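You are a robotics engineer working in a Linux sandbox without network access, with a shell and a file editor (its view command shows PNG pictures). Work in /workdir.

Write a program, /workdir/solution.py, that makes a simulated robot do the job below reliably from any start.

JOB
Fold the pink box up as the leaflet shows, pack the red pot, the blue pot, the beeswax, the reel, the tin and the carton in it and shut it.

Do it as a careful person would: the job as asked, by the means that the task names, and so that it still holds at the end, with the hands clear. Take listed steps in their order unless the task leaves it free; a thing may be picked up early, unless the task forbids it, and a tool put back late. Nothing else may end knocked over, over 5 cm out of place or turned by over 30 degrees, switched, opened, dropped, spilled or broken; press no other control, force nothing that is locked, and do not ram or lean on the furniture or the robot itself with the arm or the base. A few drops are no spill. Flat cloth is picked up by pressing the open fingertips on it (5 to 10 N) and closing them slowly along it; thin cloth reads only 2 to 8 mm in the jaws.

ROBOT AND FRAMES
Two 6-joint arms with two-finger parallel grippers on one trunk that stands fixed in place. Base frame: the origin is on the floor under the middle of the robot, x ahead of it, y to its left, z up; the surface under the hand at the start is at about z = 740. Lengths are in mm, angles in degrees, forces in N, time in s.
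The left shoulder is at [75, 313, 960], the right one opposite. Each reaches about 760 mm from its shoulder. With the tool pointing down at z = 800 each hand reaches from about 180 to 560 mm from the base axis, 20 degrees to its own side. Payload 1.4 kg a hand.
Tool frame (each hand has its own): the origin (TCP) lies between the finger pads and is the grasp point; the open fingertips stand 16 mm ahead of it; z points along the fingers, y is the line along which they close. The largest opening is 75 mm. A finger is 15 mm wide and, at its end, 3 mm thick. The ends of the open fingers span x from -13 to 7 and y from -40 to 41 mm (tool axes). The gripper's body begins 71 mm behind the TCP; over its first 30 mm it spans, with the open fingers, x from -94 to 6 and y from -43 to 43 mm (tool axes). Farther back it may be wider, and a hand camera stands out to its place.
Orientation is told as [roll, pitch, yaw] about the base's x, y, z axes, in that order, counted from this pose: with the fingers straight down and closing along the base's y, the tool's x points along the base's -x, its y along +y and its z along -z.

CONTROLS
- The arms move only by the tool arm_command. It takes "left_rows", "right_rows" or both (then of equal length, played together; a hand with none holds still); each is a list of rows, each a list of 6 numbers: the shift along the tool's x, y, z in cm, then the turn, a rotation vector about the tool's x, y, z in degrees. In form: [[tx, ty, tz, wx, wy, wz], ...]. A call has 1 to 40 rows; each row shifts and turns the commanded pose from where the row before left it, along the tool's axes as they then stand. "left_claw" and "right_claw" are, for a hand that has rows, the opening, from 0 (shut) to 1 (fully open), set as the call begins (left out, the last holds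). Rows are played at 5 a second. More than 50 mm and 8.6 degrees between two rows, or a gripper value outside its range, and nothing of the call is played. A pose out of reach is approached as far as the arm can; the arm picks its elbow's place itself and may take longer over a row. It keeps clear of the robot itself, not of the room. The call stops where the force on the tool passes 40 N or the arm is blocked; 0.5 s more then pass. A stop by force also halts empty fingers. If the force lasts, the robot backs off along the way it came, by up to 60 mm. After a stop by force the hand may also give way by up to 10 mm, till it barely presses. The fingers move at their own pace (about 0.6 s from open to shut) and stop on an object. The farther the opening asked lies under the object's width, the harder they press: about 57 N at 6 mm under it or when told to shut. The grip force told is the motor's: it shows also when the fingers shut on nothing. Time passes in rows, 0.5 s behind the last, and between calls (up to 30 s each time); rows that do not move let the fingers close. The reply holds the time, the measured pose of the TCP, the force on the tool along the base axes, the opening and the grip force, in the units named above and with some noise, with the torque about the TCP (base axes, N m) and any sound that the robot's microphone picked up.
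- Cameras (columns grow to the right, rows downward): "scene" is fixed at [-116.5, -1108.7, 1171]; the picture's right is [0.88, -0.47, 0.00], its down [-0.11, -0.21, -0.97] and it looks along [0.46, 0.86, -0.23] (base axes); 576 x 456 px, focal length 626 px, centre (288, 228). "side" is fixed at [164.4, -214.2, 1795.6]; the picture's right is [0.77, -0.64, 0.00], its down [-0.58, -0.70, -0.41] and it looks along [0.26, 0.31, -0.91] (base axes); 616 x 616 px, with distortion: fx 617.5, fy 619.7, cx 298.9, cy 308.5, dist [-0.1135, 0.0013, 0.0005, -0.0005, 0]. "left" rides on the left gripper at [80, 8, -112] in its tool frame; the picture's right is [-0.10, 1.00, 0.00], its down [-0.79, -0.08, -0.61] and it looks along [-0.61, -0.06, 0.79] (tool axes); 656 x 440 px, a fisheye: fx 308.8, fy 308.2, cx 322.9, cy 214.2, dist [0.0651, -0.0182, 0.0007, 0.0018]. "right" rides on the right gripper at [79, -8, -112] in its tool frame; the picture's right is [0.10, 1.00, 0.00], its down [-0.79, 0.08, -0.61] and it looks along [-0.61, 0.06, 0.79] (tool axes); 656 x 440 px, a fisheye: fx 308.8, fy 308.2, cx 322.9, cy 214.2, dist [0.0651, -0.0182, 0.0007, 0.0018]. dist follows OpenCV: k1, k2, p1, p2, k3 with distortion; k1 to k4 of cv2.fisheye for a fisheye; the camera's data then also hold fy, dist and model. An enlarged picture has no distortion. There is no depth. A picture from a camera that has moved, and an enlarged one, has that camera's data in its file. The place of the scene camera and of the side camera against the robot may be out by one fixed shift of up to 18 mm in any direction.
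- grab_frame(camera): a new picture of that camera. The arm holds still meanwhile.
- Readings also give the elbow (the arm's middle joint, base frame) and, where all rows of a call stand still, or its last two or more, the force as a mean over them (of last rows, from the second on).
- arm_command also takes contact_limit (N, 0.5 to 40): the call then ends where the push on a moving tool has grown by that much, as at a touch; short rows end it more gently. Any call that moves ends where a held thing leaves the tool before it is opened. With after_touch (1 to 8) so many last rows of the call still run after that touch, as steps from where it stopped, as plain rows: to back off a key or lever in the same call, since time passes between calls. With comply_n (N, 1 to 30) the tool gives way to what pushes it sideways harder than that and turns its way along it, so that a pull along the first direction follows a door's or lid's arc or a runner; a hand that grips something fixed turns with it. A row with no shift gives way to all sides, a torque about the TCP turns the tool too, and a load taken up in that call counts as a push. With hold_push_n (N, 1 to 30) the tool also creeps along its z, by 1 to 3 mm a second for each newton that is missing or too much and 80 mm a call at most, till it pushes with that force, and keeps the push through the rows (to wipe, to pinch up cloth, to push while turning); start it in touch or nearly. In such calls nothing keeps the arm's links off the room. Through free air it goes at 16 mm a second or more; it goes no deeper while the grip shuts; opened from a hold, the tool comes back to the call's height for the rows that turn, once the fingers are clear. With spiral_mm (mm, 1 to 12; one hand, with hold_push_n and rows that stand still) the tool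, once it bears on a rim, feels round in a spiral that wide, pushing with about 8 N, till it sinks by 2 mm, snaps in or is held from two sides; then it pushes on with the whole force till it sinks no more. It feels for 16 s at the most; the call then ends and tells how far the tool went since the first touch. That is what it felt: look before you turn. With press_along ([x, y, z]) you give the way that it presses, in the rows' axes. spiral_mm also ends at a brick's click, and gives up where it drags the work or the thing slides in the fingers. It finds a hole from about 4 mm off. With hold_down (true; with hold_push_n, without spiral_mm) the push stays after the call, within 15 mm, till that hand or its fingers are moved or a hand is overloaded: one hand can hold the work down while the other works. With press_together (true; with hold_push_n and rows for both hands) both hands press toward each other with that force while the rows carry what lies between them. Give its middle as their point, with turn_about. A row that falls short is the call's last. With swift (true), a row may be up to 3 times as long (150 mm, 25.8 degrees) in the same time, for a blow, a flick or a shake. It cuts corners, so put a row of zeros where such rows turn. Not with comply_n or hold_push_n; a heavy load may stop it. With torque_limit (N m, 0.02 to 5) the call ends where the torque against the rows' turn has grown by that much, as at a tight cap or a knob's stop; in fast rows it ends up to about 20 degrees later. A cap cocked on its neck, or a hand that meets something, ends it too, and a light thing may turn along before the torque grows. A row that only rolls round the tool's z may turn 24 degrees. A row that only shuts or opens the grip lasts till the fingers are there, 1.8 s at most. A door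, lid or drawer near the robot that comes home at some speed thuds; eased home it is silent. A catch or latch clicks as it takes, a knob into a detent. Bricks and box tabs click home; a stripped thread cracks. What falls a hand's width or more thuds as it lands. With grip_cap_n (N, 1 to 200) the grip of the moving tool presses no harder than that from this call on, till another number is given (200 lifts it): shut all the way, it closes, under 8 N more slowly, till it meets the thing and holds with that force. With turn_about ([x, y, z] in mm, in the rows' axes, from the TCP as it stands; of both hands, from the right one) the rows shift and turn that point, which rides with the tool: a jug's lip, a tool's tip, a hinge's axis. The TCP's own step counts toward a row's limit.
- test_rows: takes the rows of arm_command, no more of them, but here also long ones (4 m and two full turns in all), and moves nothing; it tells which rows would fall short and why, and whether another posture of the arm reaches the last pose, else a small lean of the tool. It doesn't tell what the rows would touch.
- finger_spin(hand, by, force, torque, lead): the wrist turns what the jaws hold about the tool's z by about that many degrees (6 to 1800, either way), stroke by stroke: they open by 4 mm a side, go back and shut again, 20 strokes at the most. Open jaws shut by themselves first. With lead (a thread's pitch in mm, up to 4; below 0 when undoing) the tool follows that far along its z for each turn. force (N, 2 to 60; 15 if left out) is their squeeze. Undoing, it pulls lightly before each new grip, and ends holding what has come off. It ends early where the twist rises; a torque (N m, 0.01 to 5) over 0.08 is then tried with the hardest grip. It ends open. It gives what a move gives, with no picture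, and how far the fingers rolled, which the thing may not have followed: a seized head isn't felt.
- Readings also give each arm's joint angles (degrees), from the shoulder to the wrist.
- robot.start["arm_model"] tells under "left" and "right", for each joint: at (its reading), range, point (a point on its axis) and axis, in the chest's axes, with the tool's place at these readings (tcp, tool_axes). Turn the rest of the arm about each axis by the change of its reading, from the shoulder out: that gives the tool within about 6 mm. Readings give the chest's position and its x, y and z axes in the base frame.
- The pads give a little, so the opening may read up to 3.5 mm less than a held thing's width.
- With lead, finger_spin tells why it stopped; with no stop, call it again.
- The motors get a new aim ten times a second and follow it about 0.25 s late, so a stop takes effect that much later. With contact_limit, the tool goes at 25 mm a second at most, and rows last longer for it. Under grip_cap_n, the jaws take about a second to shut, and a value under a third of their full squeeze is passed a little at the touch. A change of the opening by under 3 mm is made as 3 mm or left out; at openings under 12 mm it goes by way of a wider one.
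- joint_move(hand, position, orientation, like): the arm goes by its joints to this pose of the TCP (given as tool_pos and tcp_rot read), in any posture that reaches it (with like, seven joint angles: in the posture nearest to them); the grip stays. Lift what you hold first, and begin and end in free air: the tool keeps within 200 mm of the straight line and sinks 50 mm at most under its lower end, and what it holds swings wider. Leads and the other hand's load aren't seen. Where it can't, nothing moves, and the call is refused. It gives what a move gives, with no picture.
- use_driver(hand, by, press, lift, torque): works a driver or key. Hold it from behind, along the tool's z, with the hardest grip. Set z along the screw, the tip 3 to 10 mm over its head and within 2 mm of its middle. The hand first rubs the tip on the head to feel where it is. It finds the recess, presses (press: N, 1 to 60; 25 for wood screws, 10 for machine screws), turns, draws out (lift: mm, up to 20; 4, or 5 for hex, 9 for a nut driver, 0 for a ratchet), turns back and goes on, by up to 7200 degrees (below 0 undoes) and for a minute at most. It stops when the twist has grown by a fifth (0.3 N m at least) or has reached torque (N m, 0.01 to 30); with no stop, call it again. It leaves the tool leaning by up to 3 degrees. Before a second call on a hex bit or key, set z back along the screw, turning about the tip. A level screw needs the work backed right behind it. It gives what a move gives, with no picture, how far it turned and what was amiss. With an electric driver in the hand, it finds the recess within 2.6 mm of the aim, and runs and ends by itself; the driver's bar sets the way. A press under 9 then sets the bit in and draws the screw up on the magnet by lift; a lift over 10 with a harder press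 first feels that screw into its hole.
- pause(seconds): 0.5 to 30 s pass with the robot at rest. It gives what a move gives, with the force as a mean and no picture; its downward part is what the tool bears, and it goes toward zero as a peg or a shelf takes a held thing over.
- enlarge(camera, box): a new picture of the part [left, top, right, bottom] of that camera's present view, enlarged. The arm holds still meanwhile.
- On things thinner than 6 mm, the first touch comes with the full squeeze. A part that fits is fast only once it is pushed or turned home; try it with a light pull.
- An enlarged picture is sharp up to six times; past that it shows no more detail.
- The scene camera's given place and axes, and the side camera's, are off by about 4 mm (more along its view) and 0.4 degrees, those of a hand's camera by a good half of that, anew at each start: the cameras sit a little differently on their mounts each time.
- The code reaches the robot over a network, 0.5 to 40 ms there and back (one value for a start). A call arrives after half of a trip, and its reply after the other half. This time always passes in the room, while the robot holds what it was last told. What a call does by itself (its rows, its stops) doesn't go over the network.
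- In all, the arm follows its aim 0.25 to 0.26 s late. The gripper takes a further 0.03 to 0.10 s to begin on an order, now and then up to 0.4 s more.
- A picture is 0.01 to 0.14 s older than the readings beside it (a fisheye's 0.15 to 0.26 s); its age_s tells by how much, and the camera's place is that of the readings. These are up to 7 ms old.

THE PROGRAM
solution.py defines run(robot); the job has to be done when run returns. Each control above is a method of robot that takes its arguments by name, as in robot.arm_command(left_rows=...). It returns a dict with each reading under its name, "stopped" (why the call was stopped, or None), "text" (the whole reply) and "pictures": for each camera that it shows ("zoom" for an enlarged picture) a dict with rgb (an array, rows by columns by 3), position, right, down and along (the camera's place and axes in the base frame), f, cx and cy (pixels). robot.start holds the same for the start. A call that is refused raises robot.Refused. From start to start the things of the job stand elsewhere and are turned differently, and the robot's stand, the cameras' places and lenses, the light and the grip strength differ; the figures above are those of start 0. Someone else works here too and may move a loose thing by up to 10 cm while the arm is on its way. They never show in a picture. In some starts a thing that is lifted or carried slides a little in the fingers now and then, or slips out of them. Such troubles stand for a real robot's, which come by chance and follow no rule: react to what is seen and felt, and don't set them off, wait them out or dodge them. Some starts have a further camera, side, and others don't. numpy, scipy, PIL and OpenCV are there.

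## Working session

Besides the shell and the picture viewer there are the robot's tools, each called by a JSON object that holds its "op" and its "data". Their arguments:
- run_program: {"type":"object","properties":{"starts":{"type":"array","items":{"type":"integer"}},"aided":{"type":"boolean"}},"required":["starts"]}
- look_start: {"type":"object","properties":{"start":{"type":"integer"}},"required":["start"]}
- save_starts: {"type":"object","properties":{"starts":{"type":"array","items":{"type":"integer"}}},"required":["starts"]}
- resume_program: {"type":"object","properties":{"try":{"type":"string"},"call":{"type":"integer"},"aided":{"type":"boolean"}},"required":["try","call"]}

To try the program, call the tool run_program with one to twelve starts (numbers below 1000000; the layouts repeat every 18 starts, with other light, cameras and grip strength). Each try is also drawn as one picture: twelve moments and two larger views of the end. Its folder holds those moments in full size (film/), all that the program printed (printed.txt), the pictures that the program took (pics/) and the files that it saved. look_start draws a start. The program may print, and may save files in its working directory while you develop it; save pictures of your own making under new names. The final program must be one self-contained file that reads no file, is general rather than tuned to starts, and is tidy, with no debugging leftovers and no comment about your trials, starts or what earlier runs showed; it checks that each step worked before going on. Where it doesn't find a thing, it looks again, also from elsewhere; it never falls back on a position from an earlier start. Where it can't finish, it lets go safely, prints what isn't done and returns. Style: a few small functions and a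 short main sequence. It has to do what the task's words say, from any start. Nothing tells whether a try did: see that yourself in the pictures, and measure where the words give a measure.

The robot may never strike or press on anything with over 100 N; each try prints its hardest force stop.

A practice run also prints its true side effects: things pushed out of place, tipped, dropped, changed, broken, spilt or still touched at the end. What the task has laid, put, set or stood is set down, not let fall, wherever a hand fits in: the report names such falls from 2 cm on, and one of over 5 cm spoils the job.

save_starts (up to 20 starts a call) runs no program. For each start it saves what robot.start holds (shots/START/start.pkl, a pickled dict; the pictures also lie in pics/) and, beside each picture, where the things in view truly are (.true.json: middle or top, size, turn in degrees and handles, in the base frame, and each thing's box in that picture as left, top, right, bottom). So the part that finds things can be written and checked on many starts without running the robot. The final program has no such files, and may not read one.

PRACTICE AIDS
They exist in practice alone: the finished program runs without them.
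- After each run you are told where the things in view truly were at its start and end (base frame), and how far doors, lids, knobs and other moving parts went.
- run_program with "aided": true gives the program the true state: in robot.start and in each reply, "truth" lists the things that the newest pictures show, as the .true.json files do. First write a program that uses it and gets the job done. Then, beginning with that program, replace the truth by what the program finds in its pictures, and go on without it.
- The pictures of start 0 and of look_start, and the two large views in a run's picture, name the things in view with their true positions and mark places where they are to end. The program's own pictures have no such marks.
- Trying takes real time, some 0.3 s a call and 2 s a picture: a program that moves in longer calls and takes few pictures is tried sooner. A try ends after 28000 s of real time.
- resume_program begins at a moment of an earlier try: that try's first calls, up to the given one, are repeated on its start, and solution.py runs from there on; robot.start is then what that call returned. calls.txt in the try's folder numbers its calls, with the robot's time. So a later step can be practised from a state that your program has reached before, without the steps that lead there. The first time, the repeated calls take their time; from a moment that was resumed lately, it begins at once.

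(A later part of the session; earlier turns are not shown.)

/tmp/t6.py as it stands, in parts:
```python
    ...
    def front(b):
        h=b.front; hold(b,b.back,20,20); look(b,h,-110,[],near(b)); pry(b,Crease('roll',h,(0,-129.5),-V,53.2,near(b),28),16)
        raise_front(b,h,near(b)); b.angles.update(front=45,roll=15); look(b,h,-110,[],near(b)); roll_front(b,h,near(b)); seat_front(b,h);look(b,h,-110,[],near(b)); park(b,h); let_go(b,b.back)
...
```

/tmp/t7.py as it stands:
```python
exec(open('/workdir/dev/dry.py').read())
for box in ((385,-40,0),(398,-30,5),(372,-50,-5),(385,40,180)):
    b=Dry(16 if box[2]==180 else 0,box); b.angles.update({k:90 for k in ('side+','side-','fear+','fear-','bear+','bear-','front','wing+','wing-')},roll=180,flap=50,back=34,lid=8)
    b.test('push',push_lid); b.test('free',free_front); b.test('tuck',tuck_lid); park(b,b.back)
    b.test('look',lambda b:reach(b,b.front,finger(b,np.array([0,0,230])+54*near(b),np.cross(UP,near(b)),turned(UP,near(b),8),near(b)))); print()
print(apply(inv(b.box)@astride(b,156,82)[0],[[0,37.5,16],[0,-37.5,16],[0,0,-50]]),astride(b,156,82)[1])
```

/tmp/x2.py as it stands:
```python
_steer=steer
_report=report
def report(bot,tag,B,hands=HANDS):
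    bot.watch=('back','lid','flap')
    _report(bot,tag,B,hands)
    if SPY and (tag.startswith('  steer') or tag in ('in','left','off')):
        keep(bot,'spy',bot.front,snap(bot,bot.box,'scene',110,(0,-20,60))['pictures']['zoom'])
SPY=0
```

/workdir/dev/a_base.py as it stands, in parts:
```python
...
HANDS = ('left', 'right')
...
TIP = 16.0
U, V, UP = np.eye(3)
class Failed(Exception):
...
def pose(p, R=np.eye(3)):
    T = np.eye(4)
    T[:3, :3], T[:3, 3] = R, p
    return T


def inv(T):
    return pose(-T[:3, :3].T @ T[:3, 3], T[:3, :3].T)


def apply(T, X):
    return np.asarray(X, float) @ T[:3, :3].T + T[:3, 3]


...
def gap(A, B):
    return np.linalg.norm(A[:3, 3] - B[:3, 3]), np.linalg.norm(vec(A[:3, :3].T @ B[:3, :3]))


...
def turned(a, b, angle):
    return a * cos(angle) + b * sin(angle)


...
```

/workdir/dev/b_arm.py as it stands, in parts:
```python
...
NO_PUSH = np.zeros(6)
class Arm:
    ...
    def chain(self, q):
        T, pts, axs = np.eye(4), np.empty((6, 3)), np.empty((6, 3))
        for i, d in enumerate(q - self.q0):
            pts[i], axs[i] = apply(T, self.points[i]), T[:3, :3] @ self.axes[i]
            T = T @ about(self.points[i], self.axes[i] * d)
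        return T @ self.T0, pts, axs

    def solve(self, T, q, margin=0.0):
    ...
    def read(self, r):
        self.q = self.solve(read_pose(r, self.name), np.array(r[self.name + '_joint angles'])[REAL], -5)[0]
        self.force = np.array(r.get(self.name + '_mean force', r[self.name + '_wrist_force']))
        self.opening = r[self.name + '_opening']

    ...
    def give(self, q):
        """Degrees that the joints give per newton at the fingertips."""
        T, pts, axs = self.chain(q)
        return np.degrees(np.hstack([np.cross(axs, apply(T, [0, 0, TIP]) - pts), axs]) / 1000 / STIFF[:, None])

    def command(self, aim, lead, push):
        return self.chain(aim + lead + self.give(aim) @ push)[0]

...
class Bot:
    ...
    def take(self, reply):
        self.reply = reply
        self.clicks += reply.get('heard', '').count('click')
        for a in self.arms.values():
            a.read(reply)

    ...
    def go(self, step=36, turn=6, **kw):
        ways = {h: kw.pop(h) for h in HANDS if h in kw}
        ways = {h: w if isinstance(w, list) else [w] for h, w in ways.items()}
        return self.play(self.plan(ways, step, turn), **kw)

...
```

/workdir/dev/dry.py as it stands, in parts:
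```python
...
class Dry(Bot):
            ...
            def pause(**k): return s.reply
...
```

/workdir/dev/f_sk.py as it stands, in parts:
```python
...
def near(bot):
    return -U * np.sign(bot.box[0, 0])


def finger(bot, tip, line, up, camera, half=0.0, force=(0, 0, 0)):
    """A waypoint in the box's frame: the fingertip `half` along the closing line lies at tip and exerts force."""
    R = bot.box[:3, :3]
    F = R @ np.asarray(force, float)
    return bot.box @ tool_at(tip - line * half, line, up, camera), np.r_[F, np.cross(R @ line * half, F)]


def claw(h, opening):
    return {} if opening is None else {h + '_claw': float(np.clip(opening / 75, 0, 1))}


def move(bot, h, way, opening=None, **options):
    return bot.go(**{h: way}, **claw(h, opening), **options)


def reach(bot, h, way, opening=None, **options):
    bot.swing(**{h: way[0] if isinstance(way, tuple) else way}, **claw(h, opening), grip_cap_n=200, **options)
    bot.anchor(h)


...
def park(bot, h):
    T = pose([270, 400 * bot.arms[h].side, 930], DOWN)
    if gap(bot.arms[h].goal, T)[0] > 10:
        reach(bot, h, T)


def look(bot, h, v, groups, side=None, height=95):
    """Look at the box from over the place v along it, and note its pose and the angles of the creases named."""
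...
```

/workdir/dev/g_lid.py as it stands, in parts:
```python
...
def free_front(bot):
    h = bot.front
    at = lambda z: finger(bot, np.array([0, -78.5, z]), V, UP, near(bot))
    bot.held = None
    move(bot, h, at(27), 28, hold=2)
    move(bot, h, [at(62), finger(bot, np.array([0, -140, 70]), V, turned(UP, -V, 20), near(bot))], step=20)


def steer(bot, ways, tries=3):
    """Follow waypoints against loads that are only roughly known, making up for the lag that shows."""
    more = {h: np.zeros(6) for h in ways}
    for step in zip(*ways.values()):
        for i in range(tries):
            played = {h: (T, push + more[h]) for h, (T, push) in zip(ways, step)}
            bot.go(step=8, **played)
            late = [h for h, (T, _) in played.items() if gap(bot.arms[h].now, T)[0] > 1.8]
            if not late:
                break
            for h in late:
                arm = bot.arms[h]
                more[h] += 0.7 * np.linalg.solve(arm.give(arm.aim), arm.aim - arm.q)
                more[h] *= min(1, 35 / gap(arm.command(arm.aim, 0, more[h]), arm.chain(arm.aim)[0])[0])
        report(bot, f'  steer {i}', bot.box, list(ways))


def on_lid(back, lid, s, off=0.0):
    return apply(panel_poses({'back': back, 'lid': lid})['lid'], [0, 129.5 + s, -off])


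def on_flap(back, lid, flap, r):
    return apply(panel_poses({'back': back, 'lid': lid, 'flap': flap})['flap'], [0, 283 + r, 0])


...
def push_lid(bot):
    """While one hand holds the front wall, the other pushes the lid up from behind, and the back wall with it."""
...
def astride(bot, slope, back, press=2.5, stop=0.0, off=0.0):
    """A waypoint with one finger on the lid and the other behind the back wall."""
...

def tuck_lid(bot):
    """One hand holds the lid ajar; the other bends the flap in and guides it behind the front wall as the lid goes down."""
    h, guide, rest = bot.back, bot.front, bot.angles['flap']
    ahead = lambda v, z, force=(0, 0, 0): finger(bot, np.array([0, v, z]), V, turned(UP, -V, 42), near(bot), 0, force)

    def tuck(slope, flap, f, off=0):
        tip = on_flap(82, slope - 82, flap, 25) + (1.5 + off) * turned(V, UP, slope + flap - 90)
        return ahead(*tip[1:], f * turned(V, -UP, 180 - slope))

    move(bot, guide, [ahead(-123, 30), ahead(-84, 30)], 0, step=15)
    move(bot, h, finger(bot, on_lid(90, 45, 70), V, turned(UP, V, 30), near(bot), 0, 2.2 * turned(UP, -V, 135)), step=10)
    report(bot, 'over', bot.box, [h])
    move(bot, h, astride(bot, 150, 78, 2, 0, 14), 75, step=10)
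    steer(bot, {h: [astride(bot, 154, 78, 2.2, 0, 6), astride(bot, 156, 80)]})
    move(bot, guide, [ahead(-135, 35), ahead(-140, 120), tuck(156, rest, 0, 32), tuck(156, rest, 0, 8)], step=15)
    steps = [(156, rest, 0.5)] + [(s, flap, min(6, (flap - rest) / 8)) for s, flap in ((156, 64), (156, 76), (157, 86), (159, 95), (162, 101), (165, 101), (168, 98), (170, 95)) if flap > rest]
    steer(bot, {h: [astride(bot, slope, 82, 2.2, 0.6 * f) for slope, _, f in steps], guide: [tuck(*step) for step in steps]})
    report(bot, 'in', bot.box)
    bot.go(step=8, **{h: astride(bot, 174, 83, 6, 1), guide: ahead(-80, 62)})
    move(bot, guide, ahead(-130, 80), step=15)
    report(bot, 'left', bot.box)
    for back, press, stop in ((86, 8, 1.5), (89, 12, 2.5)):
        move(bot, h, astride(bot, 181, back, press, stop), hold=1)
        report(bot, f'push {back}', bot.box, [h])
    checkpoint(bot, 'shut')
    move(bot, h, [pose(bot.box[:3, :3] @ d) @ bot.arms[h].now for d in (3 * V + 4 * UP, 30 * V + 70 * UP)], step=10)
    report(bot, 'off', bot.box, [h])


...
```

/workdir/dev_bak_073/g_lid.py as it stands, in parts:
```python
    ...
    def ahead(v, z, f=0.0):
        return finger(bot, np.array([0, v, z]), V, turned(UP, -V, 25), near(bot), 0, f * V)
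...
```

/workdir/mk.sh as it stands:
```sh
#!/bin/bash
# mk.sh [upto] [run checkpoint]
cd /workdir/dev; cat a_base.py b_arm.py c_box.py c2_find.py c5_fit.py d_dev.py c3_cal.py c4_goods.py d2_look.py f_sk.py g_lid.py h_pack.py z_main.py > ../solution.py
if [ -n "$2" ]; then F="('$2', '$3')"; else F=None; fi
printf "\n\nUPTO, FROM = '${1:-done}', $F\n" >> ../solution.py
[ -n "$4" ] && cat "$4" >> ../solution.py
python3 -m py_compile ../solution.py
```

```bash
cd /workdir; python3 - <<'EOF'
def sub(f,a,b,n=1):
    s=open('dev/'+f).read(); assert a in s,(f,a); open('dev/'+f,'w').write(s.replace(a,b,n))
def cut(s,a,b,new):
    i=s.index(a); j=s.index(b,i) if b else len(s); return s[:i]+new+s[j:]
s=open('dev/g_lid.py').read()
s=cut(s,'def steer','def on_lid','''def steer(bot, goals, more, tries=3):
    """Go to waypoints against loads that are only roughly known; `more` gathers the push that makes up for the lag."""
    for i in range(tries):
        bot.go(step=8, **{h: (T, push + more[h]) for h, (T, push) in goals.items()})
        late = [bot.arms[h] for h, (T, _) in goals.items() if gap(bot.arms[h].now, T)[0] > 1.8]
        for arm in late:
            push = more[arm.name] + 0.7 * np.linalg.solve(arm.give(arm.aim), arm.aim - arm.q)
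            more[arm.name] = push * min(1, 30 / gap(arm.command(arm.aim, 0, push), arm.chain(arm.aim)[0])[0])
        if not late:
            break
    report(bot, f'  steer {i}', bot.box, list(goals))


''')
s=cut(s,'def tuck_lid',None,'''def ahead(bot, v, z, force=(0, 0, 0)):
    """A waypoint for the shut fingers that lean in from the front."""
    return finger(bot, np.array([0, v, z]), V, turned(UP, -V, 42), near(bot), 0, force)


def tip_v(bot, h):
    return apply(inv(bot.box) @ bot.arms[h].now, TIP * UP)[1]


def poise_lid(bot):
    """Clamp the box between a finger at its back and the other hand at its front, which tells where it is, and hold the lid ajar."""
    h, guide = bot.back, bot.front
    move(bot, guide, [ahead(bot, -135, 35), ahead(bot, -85, 30, 0.7 * V)], 0, step=15)
    move(bot, h, [astride(bot, 135, 70, 2, 0, off) for off in (10, 0)], 75, step=10)
    report(bot, 'astride', bot.box)
    for slope, back, f in ((142, 82, 1.5), (148, 90, 3), (156, 90, 3)):
        bot.go(step=8, hold=1, **{h: astride(bot, slope, back, 2.2, f), guide: ahead(bot, -85, 30, (f + 1) * V)})
        report(bot, 'clamp', bot.box)
    bot.box = bot.box @ pose((tip_v(bot, guide) + 85.2) * V)
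    return bot.arms[h].now


def tuck_flap(bot, stand):
    """Bend the flap in with a fingertip and lead it down behind the front wall; the finger at the back takes the push."""
    h, guide, rest, box, more = bot.back, bot.front, bot.angles['flap'], bot.box, dict.fromkeys(HANDS, NO_PUSH)
    backing, start = lambda press, stop: (stand, astride(bot, 156, 90, press, stop)[1]), tip_v(bot, h)

    def on(slope, flap, f=0.0, lift=0.0):
        tip = on_flap(90, slope - 90, flap, 31) + 2 * turned(V, UP, slope + flap - 90)
        return ahead(bot, tip[1], tip[2] + lift, f * turned(V, -UP, 185 - slope))

    bot.go(step=10, **{h: backing(2.2, 0), guide: ahead(bot, -90, 30)})
    move(bot, guide, [ahead(bot, -140, 35), ahead(bot, -150, 125), on(156, rest, 0, 30), on(156, rest, 0, 8)], step=15)
    for slope, flap in ((157, rest), (158, 64), (159, 77), (160, 89), (161, 99), (162, 106), (164, 107), (167, 105), (170, 102)):
        f = np.clip((flap - rest) / 9, 0.5, 5)
        steer(bot, {h: backing(0.5, max(0, f - 1.5)), guide: on(slope, flap, f)}, more)
        bot.box = box @ pose((apply(inv(box) @ bot.arms[h].now, TIP * UP)[1] - start) * V)


def press_lid(bot):
    h, guide = bot.back, bot.front
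    move(bot, h, astride(bot, 171, 90, 3.5, 3), hold=1)
    report(bot, 'in', bot.box)
    bot.go(step=8, **{h: astride(bot, 174, 89, 5, 0), guide: ahead(bot, -80, 62)})
    move(bot, guide, ahead(bot, -130, 80), step=15)
    report(bot, 'left', bot.box)
    for press, stop in ((7, 1), (11, 2)):
        move(bot, h, astride(bot, 181, 89, press, stop), hold=1)
        report(bot, f'push {press}', bot.box, [h])
    move(bot, h, [pose(bot.box[:3, :3] @ d) @ bot.arms[h].now for d in (3 * V + 4 * UP, 40 * V + 50 * UP, 150 * V + 90 * UP)], step=15)
    report(bot, 'off', bot.box, [h])


def shut_lid(bot):
    for _ in range(4):
        if bot.angles['back'] + bot.angles['lid'] < 100:
            push_lid(bot)
            free_front(bot)
        else:
            reach(bot, bot.front, ahead(bot, -170, 120), 0)
            reach(bot, bot.back, astride(bot, 135, 70, 0, 0, 60), 75)
        tuck_flap(bot, poise_lid(bot))
        press_lid(bot)
        park(bot, bot.back)
        bot.take(bot.robot.pause(seconds=3))
        bot.angles.update(back=88, lid=93, flap=87)
        move(bot, bot.front, ahead(bot, -170, 200), step=25)
        look(bot, bot.front, 0, ['back lid', 'flap'], near(bot), 230)
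        if bot.angles['back'] + bot.angles['lid'] > 175:
            return park(bot, bot.front)
    raise Failed('the lid does not stay shut')
''')
open('dev/g_lid.py','w').write(s)
EOF
sed -i "s/b.test('tuck',tuck_lid)/b.test('tuck',lambda b:[tuck_flap(b,poise_lid(b)),press_lid(b)]); b.test('up',lambda b:[move(b,b.front,ahead(b,-170,200)),reach(b,b.back,astride(b,135,70,0,0,60))])/" /tmp/t7.py
./mk.sh done 074 packed /tmp/x2.py; python3 /tmp/t7.py | cut -c100-290
```

```text
rows=10 table=27 | tuck margin=29 plate=107 hands=81 off=31 rows=89 table=30 | up margin=19 plate=112 hands=272 off=0 rows=12 table=74 | look margin=11 plate=177 hands=338 off=0 rows=10 table
rows=10 table=27 | tuck margin=30 plate=105 hands=81 off=31 rows=89 table=30 | up margin=12 plate=106 hands=272 off=0 rows=12 table=74 | look margin=10 plate=189 hands=341 off=0 rows=10 table
rows=10 table=27 | tuck margin=27 plate=76 hands=81 off=32 rows=89 table=30 | up margin=24 plate=87 hands=272 off=0 rows=12 table=74 | look margin=12 plate=162 hands=329 off=0 rows=10 table=1
 rows=10 table=27 | tuck margin=29 plate=107 hands=81 off=31 rows=89 table=30 | up margin=19 plate=112 hands=272 off=0 rows=12 table=74 | look margin=11 plate=177 hands=337 off=0 rows=10 tabl
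```

{"op": "resume_program", "data": {"try": "074_start0", "call": 596, "aided": true}}

```text
start 0: the program ran to its end; ended at 1228 s after 91 calls; force stops 0; side effects: none; picture: runs/077_start0/film.png
truly, at the start (base frame, mm): pink box middle [386.0, -24.0, 741.0], turned 5.0 degrees; red pot middle [537.0, 235.0, 751.0], turned -177.0 degrees; pink box inside top [386.0, -22.0, 743.0], turned 5.0 degrees; blue pot middle [512.0, 352.0, 751.0], turned 20.0 degrees; beeswax middle [591.0, -194.0, 749.0], turned 19.0 degrees; reel middle [608.0, 58.0, 750.0], turned 126.0 degrees; tin middle [535.0, 51.0, 749.0], turned -180.0 degrees; carton middle [607.0, -77.0, 750.0], turned 64.0 degrees; purple t-shirt middle [447.0, 669.0, 765.0], its own corners (two of the hem, then the upper outer ends) [[380.0, 667.0, 742.0], [446.0, 644.0, 767.0], [424.0, 749.0, 741.0], [426.0, 591.0, 741.0]], the middle of its top edge [517.0, 741.0, 741.0], 20% lying open; teal peg bar middle [436.0, -528.0, 753.0], turned -87.0 degrees; pink peg bar middle [486.0, -532.0, 753.0], turned 88.0 degrees; pink box lid flap middle [360.0, 277.0, 741.0], turned to 0.0 degrees (shut 90.0, open 0.0); pink peg bar middle [536.0, -528.0, 753.0], turned -89.0 degrees; pink box inner wall middle [400.0, -183.0, 741.0], turned to 0.0 degrees (shut 90.0, open 0.0); pink box left front ear middle [295.0, -139.0, 741.0], turned to -0.0 degrees (shut 90.0, open 0.0); pink box wall top middle [398.0, -156.0, 741.0], turned to -0.0 degrees (shut 90.0, open 0.0)
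truly, at the end (base frame, mm): pink box middle [405.0, -64.0, 741.0], turned 1.0 degrees; red pot middle [433.0, -42.0, 754.0], turned 170.0 degrees; pink box inside top [405.0, -62.0, 743.0], turned 1.0 degrees; blue pot middle [355.0, -44.0, 754.0], turned 67.0 degrees; beeswax middle [375.0, -75.0, 752.0], turned 109.0 degrees; reel middle [422.0, -83.0, 753.0], turned 176.0 degrees; tin middle [439.0, -119.0, 752.0], turned -116.0 degrees; carton middle [376.0, -112.0, 753.0], turned -173.0 degrees; pink box lid flap middle [405.0, -4.0, 944.0], turned to -5.5 degrees (shut 90.0, open 0.0); pink box left lid wing middle [332.0, 4.0, 850.0], turned to 87.8 degrees (shut 90.0, open 0.0); pink box lid middle [404.0, 24.0, 853.0], turned to 55.3 degrees (shut 90.0, open 0.0); pink box right lid wing middle [476.0, 6.0, 850.0], turned to 92.6 degrees (shut 90.0, open 0.0); pink box left side middle [329.0, -65.0, 766.0], turned to 89.5 degrees (shut 90.0, open 0.0); pink box wall top middle [406.0, -143.0, 790.0], turned to 84.8 degrees (shut 90.0, open 0.0); pink box left back ear middle [355.0, 14.0, 766.0], turned to 88.2 degrees (shut 90.0, open 0.0); pink box inner wall middle [406.0, -139.0, 766.0], turned to 94.3 degrees (shut 90.0, open 0.0)
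truly, parts that move: pink box lid flap turns from 90 (shut) to 0 (open) degrees: 0 at the start, -40.6 to 90.9 on the way, -5.5 at the end; pink box inner wall turns from 90 (shut) to 0 (open) degrees: 0 at the start, 0 to 94.3 on the way, 94.3 at the end; pink box left front ear turns from 90 (shut) to 0 (open) degrees: -0 at the start, -0 to -0 on the way, -0 at the end; pink box wall top turns from 90 (shut) to 0 (open) degrees: -0 at the start, -0 to 86.8 on the way, 84.8 at the end; pink box front wall turns from 90 (shut) to 0 (open) degrees: 89.4 at the start, 89.3 to 90.5 on the way, 89.4 at the end; pink box left side turns from 90 (shut) to 0 (open) degrees: 89.7 at the start, 89.5 to 89.7 on the way, 89.5 at the end; pink box right side turns from 90 (shut) to 0 (open) degrees: 89.1 at the start, 89.1 to 91.5 on the way, 91.5 at the end; pink box left back ear turns from 90 (shut) to 0 (open) degrees: 91.5 at the start, 88.2 to 118.2 on the way, 88.2 at the end
```

```bash
cd /workdir; cut -c1-220 runs/077_start0/log.txt | head -40
```

```text
gripped r (0,-79,25) d(0,-1,-2) e(-1,-1,-0) F(-3,-1,-9) o9 | [396, -33, 741, 2] back=33.4
upright l (-0,56,117) d(-0,-0,-0) e(-2,-1,-2) F(2,-2,-1) o0 r (0,-79,25) d(0,-1,-2) e(-1,-1,-0) F(-1,-1,-9) o9 | [397, -33, 741, 2] back=90.6 flap=49.3 lid=20.2
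astride l (-1,71,70) d(-0,-2,3) e(-8,0,-5) F(-0,-1,-3) o75 r (-2,-87,29) d(-2,-2,-1) e(-2,3,-1) F(0,1,-2) o0 | [396, -37, 741, 1] back=90.6 lid=29.5
clamp l (-2,61,65) d(-2,-1,-1) e(-5,1,-1) F(-0,-3,1) o75 r (-2,-86,29) d(-2,-1,-1) e(-3,5,-2) F(-0,3,-2) o0 | [396, -36, 741, 2] back=90.6 lid=45.9
clamp l (-2,50,66) d(-2,-4,2) e(-11,-3,-7) F(2,-3,-1) o75 r (-2,-84,28) d(-2,1,-2) e(-1,4,-1) F(0,4,-1) o0 | [396, -34, 741, 1] back=90.6 lid=55.6
clamp l (-2,47,62) d(-2,-4,2) e(-10,-1,-6) F(3,-5,-3) o75 r (-2,-84,28) d(-2,1,-2) e(-1,4,-1) F(2,4,-1) o0 | [396, -34, 741, 1] back=90.6 flap=49.1 lid=63.6
  steer 0 l (-2,46,62) d(0,0,0) e(-0,1,1) F(-3,-1,-2) o75 r (-1,-90,98) d(-1,-1,-0) e(1,3,0) F(-3,1,-1) o0 | [396, -35, 741, 1] back=90.5 flap=55.0 lid=65.3
  steer 2 l (-2,45,62) d(0,-0,0) e(-0,2,0) F(-1,-1,-1) o75 r (-2,-86,87) d(-2,0,-1) e(-1,6,-1) F(0,2,-1) o0 | [396, -35, 741, 1] back=90.5 flap=67.1 lid=67.1
  steer 2 l (-2,45,62) d(0,-0,0) e(-0,1,0) F(-1,-2,0) o75 r (-1,-81,79) d(-1,1,-2) e(1,-1,2) F(3,0,-1) o0 | [396, -35, 741, 2] back=90.4 flap=82.6 lid=68.5
  steer 0 l (-2,45,62) d(0,-1,0) e(-1,1,0) F(0,-3,-2) o75 r (-0,-77,74) d(-0,0,-1) e(2,1,0) F(1,3,-2) o0 | [397, -35, 741, 2] back=90.4 flap=90.2 lid=69.7
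  steer 2 l (-3,44,63) d(-1,-3,1) e(-6,2,-2) F(-0,-1,0) o75 r (2,-71,69) d(2,2,-1) e(2,-6,3) F(-0,1,0) o0 | [396, -37, 741, 2] back=90.5 flap=90.5 lid=62.5
  steer 2 l (-2,46,63) d(-0,-3,1) e(-6,1,-2) F(0,-1,-1) o75 r (1,-69,66) d(1,0,-0) e(2,-3,-2) F(-1,2,-1) o0 | [396, -38, 741, 2] back=90.5 flap=85.6 lid=62.5
  steer 2 l (-2,46,63) d(-0,-2,1) e(-6,-2,-1) F(-2,0,-1) o75 r (-0,-69,62) d(-0,0,2) e(1,0,-3) F(-1,2,-3) o0 | [396, -38, 741, 2] back=90.4 flap=80.5 lid=62.6
  steer 2 l (-2,46,63) d(0,-1,1) e(-5,-1,-0) F(-1,1,-0) o75 r (-3,-71,51) d(-3,-0,-2) e(2,7,-0) F(1,-0,-1) o0 | [396, -38, 741, 2] back=89.9 flap=65.8 lid=63.3
  steer 2 l (-2,46,63) d(0,-1,1) e(-4,-2,-0) F(-1,-1,-0) o75 r (-0,-71,47) d(-0,1,2) e(5,-1,2) F(0,2,-3) o0 | [396, -38, 741, 2] back=89.7 flap=58.2 lid=63.6
in l (-2,45,69) d(-2,-2,18) e(-28,14,-4) F(2,-10,-10) o75 r (2,-72,47) d(2,-0,2) e(8,-4,0) F(1,3,-3) o0 | [397, -39, 741, 2] back=90.6 flap=56.5 lid=62.7
left l (-0,42,49) d(-0,-5,-0) e(-12,6,-4) F(1,-1,-3) o75 r (-1,-131,79) d(-1,-1,-1) e(-2,-2,1) F(2,-0,0) o0 | [398, -44, 741, 2] back=86.8 bear+=89.3 bear-=89.4 flap=-5.8 lid=86.2
push 7 l (-1,43,45) d(-1,-4,0) e(-18,8,-3) F(4,-5,-8) o75 | [397, -44, 741, 2] back=88.0 flap=-6.9 lid=90.9
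push 11 l (-2,42,45) d(-2,-4,0) e(-17,13,-2) F(1,-4,-10) o75 | [397, -44, 741, 2] back=88.4 flap=-9.6 lid=90.7
off l (-2,192,135) d(0,-0,-0) e(1,3,-0) F(-2,1,0) o75 | [397, -44, 741, 2] flap=-5.5 lid=52.8
   look 1 t=1166 wrong=0.066 (395,-39,2) (397,-44,741,2,0) back=54.6/88 lid=49.8/53 flap=-4.9/-6
astride l (1,77,76) d(1,4,9) e(-17,8,2) F(2,-6,-4) o75 r (2,-90,29) d(2,-5,-1) e(-10,0,-4) F(-1,2,-2) o0 | [401, -47, 741, 1] back=61.5 bear+=96.0 bear-=95.2 lid=62.0
clamp l (4,68,82) d(4,7,16) e(-24,9,3) F(2,-11,-5) o75 r (2,-94,27) d(2,-9,-3) e(-15,1,-7) F(-1,8,-2) o0 | [403, -51, 743, 0] back=64.6 bear+=106.0 bear-=104.0 lid=60.9
clamp l (4,63,85) d(5,10,22) e(-36,15,2) F(3,-16,-9) o75 r (2,-96,27) d(2,-11,-3) e(-16,2,-10) F(-1,10,-4) o0 | [404, -54, 744, 0] back=66.7 bear+=112.9 bear-=111.3 lid=60.1 wing-=88.5
clamp l (5,63,85) d(6,12,25) e(-23,16,6) F(3,-11,-10) o75 r (3,-99,26) d(3,-14,-4) e(-21,2,-13) F(-0,10,-3) o0 | [406, -57, 741, -1] back=69.9 bear-=118.2 lid=58.5 wing+=92.0 wing-=86.3
  steer 0 l (5,75,84) d(-1,-1,-1) e(-1,2,-4) F(1,1,1) o75 r (-1,-86,127) d(-1,-1,0) e(2,1,1) F(-1,0,-1) o0 | [405, -57, 741, 0] back=74.1 bear+=92.0 bear-=89.3 flap=-5.4 lid=58.0
  steer 2 l (8,70,91) d(3,-7,6) e(-16,-7,-4) F(-1,1,0) o75 r (-4,-84,85) d(-4,3,-3) e(3,9,4) F(-1,-0,1) o0 | [405, -58, 741, -1] back=72.8 lid=58.1
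  steer 2 l (5,83,86) d(-0,-0,1) e(-0,-2,-0) F(1,1,-0) o75 r (1,-82,82) d(1,-0,1) e(2,-3,-1) F(0,-1,-1) o0 | [405, -58, 741, -1] back=72.8 lid=58.0
  steer 1 l (5,77,85) d(-1,1,0) e(2,-0,-0) F(-1,1,-1) o75 r (1,-77,74) d(1,0,-0) e(-3,1,-4) F(-0,0,-2) o0 | [405, -58, 741, -1] back=72.7 lid=58.0
  steer 0 l (5,76,85) d(-1,1,0) e(2,-0,-0) F(-0,0,-0) o75 r (-0,-74,69) d(-0,-1,-0) e(-3,2,-3) F(-1,1,-1) o0 | [405, -58, 741, -1] back=72.7 lid=58.0
  steer 0 l (5,76,85) d(-1,1,0) e(2,-0,-0) F(-0,0,0) o75 r (0,-70,67) d(0,-1,0) e(-6,1,-2) F(-1,0,-1) o0 | [405, -58, 741, -1] back=72.7 lid=58.0
  steer 2 l (5,76,85) d(-1,1,0) e(2,-0,-0) F(-1,2,0) o75 r (-1,-70,57) d(-1,-1,-3) e(-6,6,-1) F(-1,0,0) o0 | [405, -58, 741, -1] back=72.7 lid=58.0
  steer 2 l (5,76,85) d(-1,1,0) e(2,-0,-0) F(-1,-0,-1) o75 r (0,-70,52) d(0,1,-0) e(3,-3,3) F(2,0,-1) o0 | [405, -58, 741, -1] back=72.6 lid=58.0
  steer 2 l (5,76,85) d(-1,1,0) e(3,-0,-0) F(0,0,-0) o75 r (-1,-70,46) d(-1,2,1) e(6,2,0) F(-1,0,-3) o0 | [405, -58, 741, -1] back=72.6 lid=58.0
in l (1,35,56) d(1,-12,5) e(-24,-0,-4) F(3,-5,-3) o75 r (0,-73,45) d(0,-1,-0) e(1,2,-4) F(0,1,-0) o0 | [406, -64, 741, 1] back=90.5 bear+=90.1 bear-=90.2 flap=-36.5 lid=75.4
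left l (1,42,47) d(1,-6,-3) e(-9,-3,-2) F(1,-1,-2) o75 r (-0,-131,80) d(-0,-1,-0) e(-5,-2,1) F(1,-1,2) o0 | [405, -64, 741, 1] back=87.0 flap=-5.8 lid=88.6
push 7 l (0,43,45) d(0,-4,0) e(-19,7,-1) F(3,-3,-8) o75 | [405, -64, 741, 1] back=87.5 flap=-7.1 lid=91.5
push 11 l (-0,42,45) d(0,-4,-0) e(-19,7,-0) F(2,-5,-11) o75 | [405, -64, 741, 1] back=87.9 flap=-11.6 lid=91.2
off l (-1,191,135) d(-1,-1,1) e(1,5,-1) F(-3,2,1) o75 | [405, -64, 741, 1] flap=-5.5 lid=55.3 wing-=87.8
   look failed 2 0.292
```

```bash
cd /workdir; python3 - <<'EOF'
def sub(f,a,b,n=1):
    s=open('dev/'+f).read(); assert a in s,(f,a); open('dev/'+f,'w').write(s.replace(a,b,n))
def cut(s,a,b,new):
    i=s.index(a); j=s.index(b,i) if b else len(s); return s[:i]+new+s[j:]
s=open('dev/g_lid.py').read()
s=cut(s,'def tip_v',None,'''def lag(bot, h, way):
    """How far the hand stands behind this waypoint, along the box."""
    return (apply(bot.arms[h].now, TIP * UP) - apply(way[0], TIP * UP)) @ bot.box[:3, 1]


def clamp(bot, steps):
    """Clamp the box between the finger at its back and the other hand; gives the shift of the former against the model."""
    front = lambda f: ahead(bot, -85.2, 30, f * V)
    move(bot, bot.front, [ahead(bot, -140, 35), front(0.7)], 0, step=15)
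    for slope, back, f, off in steps:
        way = astride(bot, slope, back, 2.4, f, off)
        bot.go(step=8, hold=1, **{bot.back: way, bot.front: front(f + 0.7)}, **claw(bot.back, 75))
        report(bot, 'clamp', bot.box)
    bot.box = bot.box @ pose(lag(bot, bot.front, front(0)) * V)
    return pose(lag(bot, bot.back, astride(bot, slope, back)) * bot.box[:3, 1])


def tuck_flap(bot, shift, deeper):
    """Bend the flap in with a fingertip and lead it down behind the front wall, while the other hand lowers the lid and takes the push."""
    h, guide, rest, box, more = bot.back, bot.front, bot.angles['flap'], bot.box, dict.fromkeys(HANDS, NO_PUSH)

    def backing(slope, stop):
        T, push = astride(bot, slope, 90, 2.8, stop)
        return shift @ box @ inv(bot.box) @ T, push

    def on(slope, flap, f=0.0, lift=0.0):
        tip = on_flap(90, slope - 90, flap, 29) + 2 * turned(V, UP, slope + flap - 90)
        return ahead(bot, tip[1], tip[2] + lift, f * turned(V, -UP, 270 - slope - flap))

    steer(bot, {h: backing(156, 0), guide: ahead(bot, -91, 30)}, more)
    move(bot, guide, [ahead(bot, -140, 35), ahead(bot, -150, 125), on(156, rest, 0, 30), on(156, rest, 0, 8)], step=15)
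    for slope, flap in ((156, rest), (157, 64), (158, 77), (159, 89), (160, 99), (162, 106), (164, 107), (167, 105), (170, 102)):
        f = np.clip((flap - rest) / 12, 0.3, 4)
        steer(bot, {h: backing(slope, 0.8 * f), guide: on(slope, flap + deeper * (flap > 90), f)}, more)
        bot.box = box @ pose(lag(bot, h, backing(slope, 0)) * V)
    steer(bot, {h: backing(173, 0), guide: ahead(bot, -82, 60)}, more)
    move(bot, guide, [ahead(bot, -130, 85), ahead(bot, -150, 115)], step=15)
    report(bot, 'left', bot.box)


def shut_lid(bot):
    h = bot.back
    push_lid(bot)
    free_front(bot)
    steps = ((135, 70, 0, 10), (135, 70, 0, 0), (142, 82, 1.5, 0), (148, 90, 3, 0), (156, 90, 3, 0))
    for deeper in (0, 4, 8, 4, 12):
        tuck_flap(bot, clamp(bot, steps), deeper)
        bot.angles.update(back=88, lid=84, flap=88)
        look(bot, bot.front, -135, ['lid flap'], near(bot), 110)
        _, v, z = on_flap(*(bot.angles[n] for n in ('back', 'lid', 'flap')), 39.6)
        if v > -87 and z < 45:
            break
        move(bot, h, astride(bot, 156, 86), step=8)
        bot.angles['flap'], steps = np.clip(bot.angles['flap'], 35, 55), steps[-1:]
    else:
        raise Failed('the flap does not go in')
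    for press, stop in ((7, 1), (11, 2)):
        move(bot, h, astride(bot, 181, 89, press, stop), hold=1)
        report(bot, f'push {press}', bot.box, [h])
    move(bot, h, [pose(bot.box[:3, :3] @ d) @ bot.arms[h].now for d in (3 * V + 4 * UP, 40 * V + 50 * UP, 150 * V + 90 * UP)], step=15)
    report(bot, 'off', bot.box, [h])
    park(bot, h)
    bot.angles.update(back=88, lid=93, flap=87)
    look(bot, bot.front, 0, ['back lid'], near(bot), 230)
    if bot.angles['back'] + bot.angles['lid'] < 175:
        raise Failed('the lid does not stay shut')
''')
open('dev/g_lid.py','w').write(s)
EOF
sed -i "s/b.test('tuck',lambda b:\[tuck_flap(b,poise_lid(b)),press_lid(b)\]).*park/b.test('tuck',lambda b:[tuck_flap(b,clamp(b,((135,70,0,10),(156,90,3,0))),0),reach(b,b.front,finger(b,np.array([0,-135,110])+6*near(b),V,turned(UP,near(b),8),near(b)))]); park/" /tmp/t7.py
./mk.sh done 074 packed /tmp/x2.py; python3 /tmp/t7.py | cut -c100-290
```

```text
rows=10 table=27 | tuck margin=38 plate=109 hands=79 off=17 rows=69 table=30 | look margin=11 plate=125 hands=338 off=0 rows=6 table=128 | 
rows=10 table=27 | tuck margin=30 plate=105 hands=79 off=17 rows=69 table=30 | look margin=10 plate=140 hands=341 off=0 rows=6 table=129 | 
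rows=10 table=27 | tuck margin=38 plate=76 hands=79 off=17 rows=69 table=30 | look margin=12 plate=109 hands=330 off=0 rows=6 table=128 | 
 rows=10 table=27 | tuck margin=38 plate=109 hands=79 off=17 rows=69 table=30 | look margin=11 plate=125 hands=338 off=0 rows=6 table=128 | 
```

{"op": "resume_program", "data": {"try": "074_start0", "call": 596, "aided": true}}

```text
start 0: the program ran to its end; ended at 1169 s after 51 calls; force stops 0; side effects: none; picture: runs/078_start0/film.png
truly, at the start (base frame, mm): pink box middle [386.0, -24.0, 741.0], turned 5.0 degrees; red pot middle [537.0, 235.0, 751.0], turned -177.0 degrees; pink box inside top [386.0, -22.0, 743.0], turned 5.0 degrees; blue pot middle [512.0, 352.0, 751.0], turned 20.0 degrees; beeswax middle [591.0, -194.0, 749.0], turned 19.0 degrees; reel middle [608.0, 58.0, 750.0], turned 126.0 degrees; tin middle [535.0, 51.0, 749.0], turned -180.0 degrees; carton middle [607.0, -77.0, 750.0], turned 64.0 degrees; purple t-shirt middle [447.0, 669.0, 765.0], its own corners (two of the hem, then the upper outer ends) [[380.0, 667.0, 742.0], [446.0, 644.0, 767.0], [424.0, 749.0, 741.0], [426.0, 591.0, 741.0]], the middle of its top edge [517.0, 741.0, 741.0], 20% lying open; teal peg bar middle [436.0, -528.0, 753.0], turned -87.0 degrees; pink peg bar middle [486.0, -532.0, 753.0], turned 88.0 degrees; pink box lid flap middle [360.0, 277.0, 741.0], turned to 0.0 degrees (shut 90.0, open 0.0); pink peg bar middle [536.0, -528.0, 753.0], turned -89.0 degrees; pink box inner wall middle [400.0, -183.0, 741.0], turned to 0.0 degrees (shut 90.0, open 0.0); pink box left front ear middle [295.0, -139.0, 741.0], turned to -0.0 degrees (shut 90.0, open 0.0); pink box wall top middle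 [398.0, -156.0, 741.0], turned to -0.0 degrees (shut 90.0, open 0.0)
truly, at the end (base frame, mm): pink box middle [396.0, -41.0, 741.0], turned -1.0 degrees; red pot middle [424.0, 4.0, 754.0], turned -159.0 degrees; pink box inside top [396.0, -39.0, 743.0], turned -1.0 degrees; blue pot middle [366.0, 0.0, 754.0], turned 66.0 degrees; beeswax middle [365.0, -41.0, 752.0], turned 112.0 degrees; reel middle [422.0, -49.0, 753.0], turned 169.0 degrees; tin middle [429.0, -90.0, 752.0], turned -125.0 degrees; carton middle [365.0, -79.0, 753.0], turned -175.0 degrees; pink box lid middle [397.0, -34.0, 786.0], turned to 94.4 degrees (shut 90.0, open 0.0); pink box left lid wing middle [325.0, -35.0, 768.0], turned to 92.9 degrees (shut 90.0, open 0.0); pink box wall top middle [395.0, -119.0, 790.0], turned to 85.2 degrees (shut 90.0, open 0.0); pink box left side middle [320.0, -39.0, 766.0], turned to 89.6 degrees (shut 90.0, open 0.0); pink box left back ear middle [348.0, 38.0, 766.0], turned to 89.9 degrees (shut 90.0, open 0.0); pink box inner wall middle [395.0, -115.0, 766.0], turned to 93.9 degrees (shut 90.0, open 0.0); pink box lid flap middle [395.0, -111.0, 763.0], turned to 85.4 degrees (shut 90.0, open 0.0); pink box front wall middle [395.0, -123.0, 766.0], turned to 89.4 degrees (shut 90.0, open 0.0)
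truly, parts that move: pink box lid flap turns from 90 (shut) to 0 (open) degrees: 0 at the start, 0 to 111.4 on the way, 85.4 at the end; pink box inner wall turns from 90 (shut) to 0 (open) degrees: 0 at the start, 0 to 94 on the way, 93.9 at the end; pink box left front ear turns from 90 (shut) to 0 (open) degrees: -0 at the start, -0 to -0 on the way, -0 at the end; pink box wall top turns from 90 (shut) to 0 (open) degrees: -0 at the start, -0 to 86.6 on the way, 85.2 at the end; pink box front wall turns from 90 (shut) to 0 (open) degrees: 89.4 at the start, 89.4 to 90.5 on the way, 89.4 at the end; pink box left side turns from 90 (shut) to 0 (open) degrees: 89.7 at the start, 89.6 to 89.7 on the way, 89.6 at the end; pink box right side turns from 90 (shut) to 0 (open) degrees: 89.1 at the start, 89.1 to 89.6 on the way, 89.6 at the end; pink box left back ear turns from 90 (shut) to 0 (open) degrees: 91.5 at the start, 89.3 to 91.5 on the way, 89.9 at the end
```

```bash
cd /workdir; cut -c1-220 runs/078_start0/log.txt | head -40
```

```text
gripped r (0,-79,25) d(0,-1,-2) e(-2,0,-0) F(-2,-0,-9) o9 | [397, -33, 741, 2] back=33.5
upright l (0,56,116) d(0,-1,-1) e(-2,0,-3) F(2,-4,-1) o0 r (0,-79,25) d(0,-1,-2) e(-2,0,-0) F(-2,-1,-9) o9 | [397, -33, 741, 2] back=90.6 flap=49.3 lid=20.6
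clamp l (-3,77,75) d(-3,-4,2) e(-7,2,-5) F(-0,-1,-3) o75 r (-2,-88,30) d(-2,-2,-0) e(-1,1,-2) F(-1,2,-1) o0 | [396, -37, 741, 2] back=90.6 lid=23.4
clamp l (-4,73,68) d(-3,-0,1) e(-7,7,-5) F(3,-2,-3) o75 r (-2,-87,30) d(-2,-2,-0) e(-1,2,-2) F(-0,1,-0) o0 | [396, -37, 741, 2] back=90.6 lid=28.8
clamp l (-3,62,63) d(-3,-0,-3) e(-1,7,-3) F(0,-2,0) o75 r (-2,-87,30) d(-2,-2,-0) e(-2,3,-2) F(1,3,-1) o0 | [396, -37, 741, 2] back=90.6 lid=47.0
clamp l (-2,49,66) d(-2,-4,2) e(-9,-1,-8) F(2,-4,-1) o75 r (-3,-85,30) d(-3,1,0) e(0,4,0) F(-2,3,-0) o0 | [397, -35, 741, 1] back=90.6 lid=55.8
clamp l (-2,46,62) d(-1,-5,2) e(-10,4,-6) F(2,-3,-2) o75 r (-3,-85,30) d(-3,1,-0) e(-1,4,0) F(1,3,0) o0 | [397, -35, 741, 1] back=90.6 flap=49.1 lid=63.6
  steer 1 l (-1,46,61) d(-1,-0,1) e(-3,6,-3) F(0,-3,-2) o75 r (-1,-92,30) d(-1,-1,-0) e(-3,4,2) F(4,0,0) o0 | [397, -35, 741, 1] back=90.6 flap=49.1 lid=64.6
  steer 2 l (-1,46,60) d(-1,-0,0) e(-0,5,-2) F(1,-2,-2) o75 r (0,-87,100) d(0,-1,-3) e(-1,3,-1) F(-2,1,-0) o0 | [397, -35, 741, 1] back=90.5 flap=53.4 lid=65.4
  steer 0 l (-2,45,59) d(-1,-0,-0) e(-5,5,-1) F(2,-3,-2) o75 r (-0,-84,93) d(-0,0,0) e(-0,-2,-2) F(-0,2,-3) o0 | [397, -35, 741, 1] back=90.5 flap=62.8 lid=66.4
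  steer 0 l (-2,45,58) d(-1,-1,-0) e(-3,5,-2) F(2,-4,-1) o75 r (-0,-80,85) d(-0,-0,-0) e(-2,-2,-1) F(-1,2,-2) o0 | [397, -35, 741, 1] back=90.5 flap=74.2 lid=68.2
  steer 2 l (-1,45,56) d(-1,-0,-2) e(4,2,-2) F(2,-4,-2) o75 r (-2,-75,78) d(-2,1,-1) e(-1,2,-0) F(3,3,-1) o0 | [397, -35, 741, 1] back=89.8 flap=87.4 lid=72.0
  steer 2 l (-1,46,55) d(-1,1,-2) e(4,2,2) F(3,-5,-0) o75 r (1,-72,75) d(1,-0,1) e(2,-2,1) F(0,4,-1) o0 | [397, -35, 741, 1] back=87.2 flap=87.4 lid=77.6
  steer 2 l (-1,47,54) d(-0,3,-2) e(10,2,1) F(2,-6,1) o75 r (3,-68,69) d(3,1,1) e(4,-8,-1) F(-3,4,-1) o0 | [397, -33, 741, 1] back=86.1 bear+=89.3 bear-=89.3 flap=96.6 lid=80.0
  steer 2 l (-1,43,54) d(-1,3,-1) e(8,3,-1) F(1,-6,1) o75 r (1,-69,62) d(1,-0,-1) e(-3,-1,-1) F(-0,4,-2) o0 | [396, -33, 742, 1] back=86.4 flap=103.4 lid=82.2
  steer 1 l (-1,40,53) d(-1,0,-0) e(-0,3,1) F(3,-7,2) o75 r (0,-70,55) d(0,1,-0) e(-4,-1,3) F(0,3,-2) o0 | [396, -35, 742, 0] back=86.6 flap=111.2 lid=84.6
  steer 2 l (0,39,53) d(1,-3,1) e(-4,1,2) F(-2,-3,-0) o75 r (-0,-72,47) d(-0,1,-0) e(-4,1,2) F(0,3,-1) o0 | [396, -39, 743, 0] back=86.9 flap=111.4 lid=87.3
  steer 2 l (3,42,52) d(3,-3,2) e(-6,-4,8) F(1,-1,-0) o75 r (1,-82,60) d(1,-0,-1) e(-6,2,3) F(-0,1,2) o0 | [396, -41, 741, -1] back=86.7 flap=91.3 lid=84.9
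left l (3,42,52) d(3,-3,2) e(-6,-4,8) F(1,-2,-1) o75 r (0,-149,117) d(0,1,2) e(-1,0,1) F(0,-0,1) o0 | [396, -41, 741, -1] back=86.7 lid=84.9
   look 1 t=1156 wrong=0.053 (393,-38,-0) (396,-41,741,-1,0) lid=85.0/85 flap=106.0/91
push 7 l (3,44,42) d(3,-3,-3) e(-16,0,3) F(2,-4,-5) o75 | [396, -41, 741, -1] back=90.1 bear+=92.9 lid=92.4
push 11 l (3,43,41) d(3,-4,-4) e(-14,2,3) F(2,-5,-10) o75 | [396, -41, 741, -1] back=90.6 lid=91.9
off l (3,190,131) d(0,-2,0) e(-2,1,-2) F(-4,1,0) o75 | [396, -41, 741, -1] back=88.0 bear+=90.2 flap=85.4 lid=94.4
   look 2 t=1169 wrong=0.083 (394,-37,-1) (396,-41,741,-1,0) back=90.2/88 lid=88.3/94
CHECKPOINT done 647 t=1169
```

```bash
cd /workdir; sed -i "s/bot.angles\['lid'\] < 175:/bot.angles['lid'] < 172:/" dev/g_lid.py; ./mk.sh done
```

```text
(no output)
```

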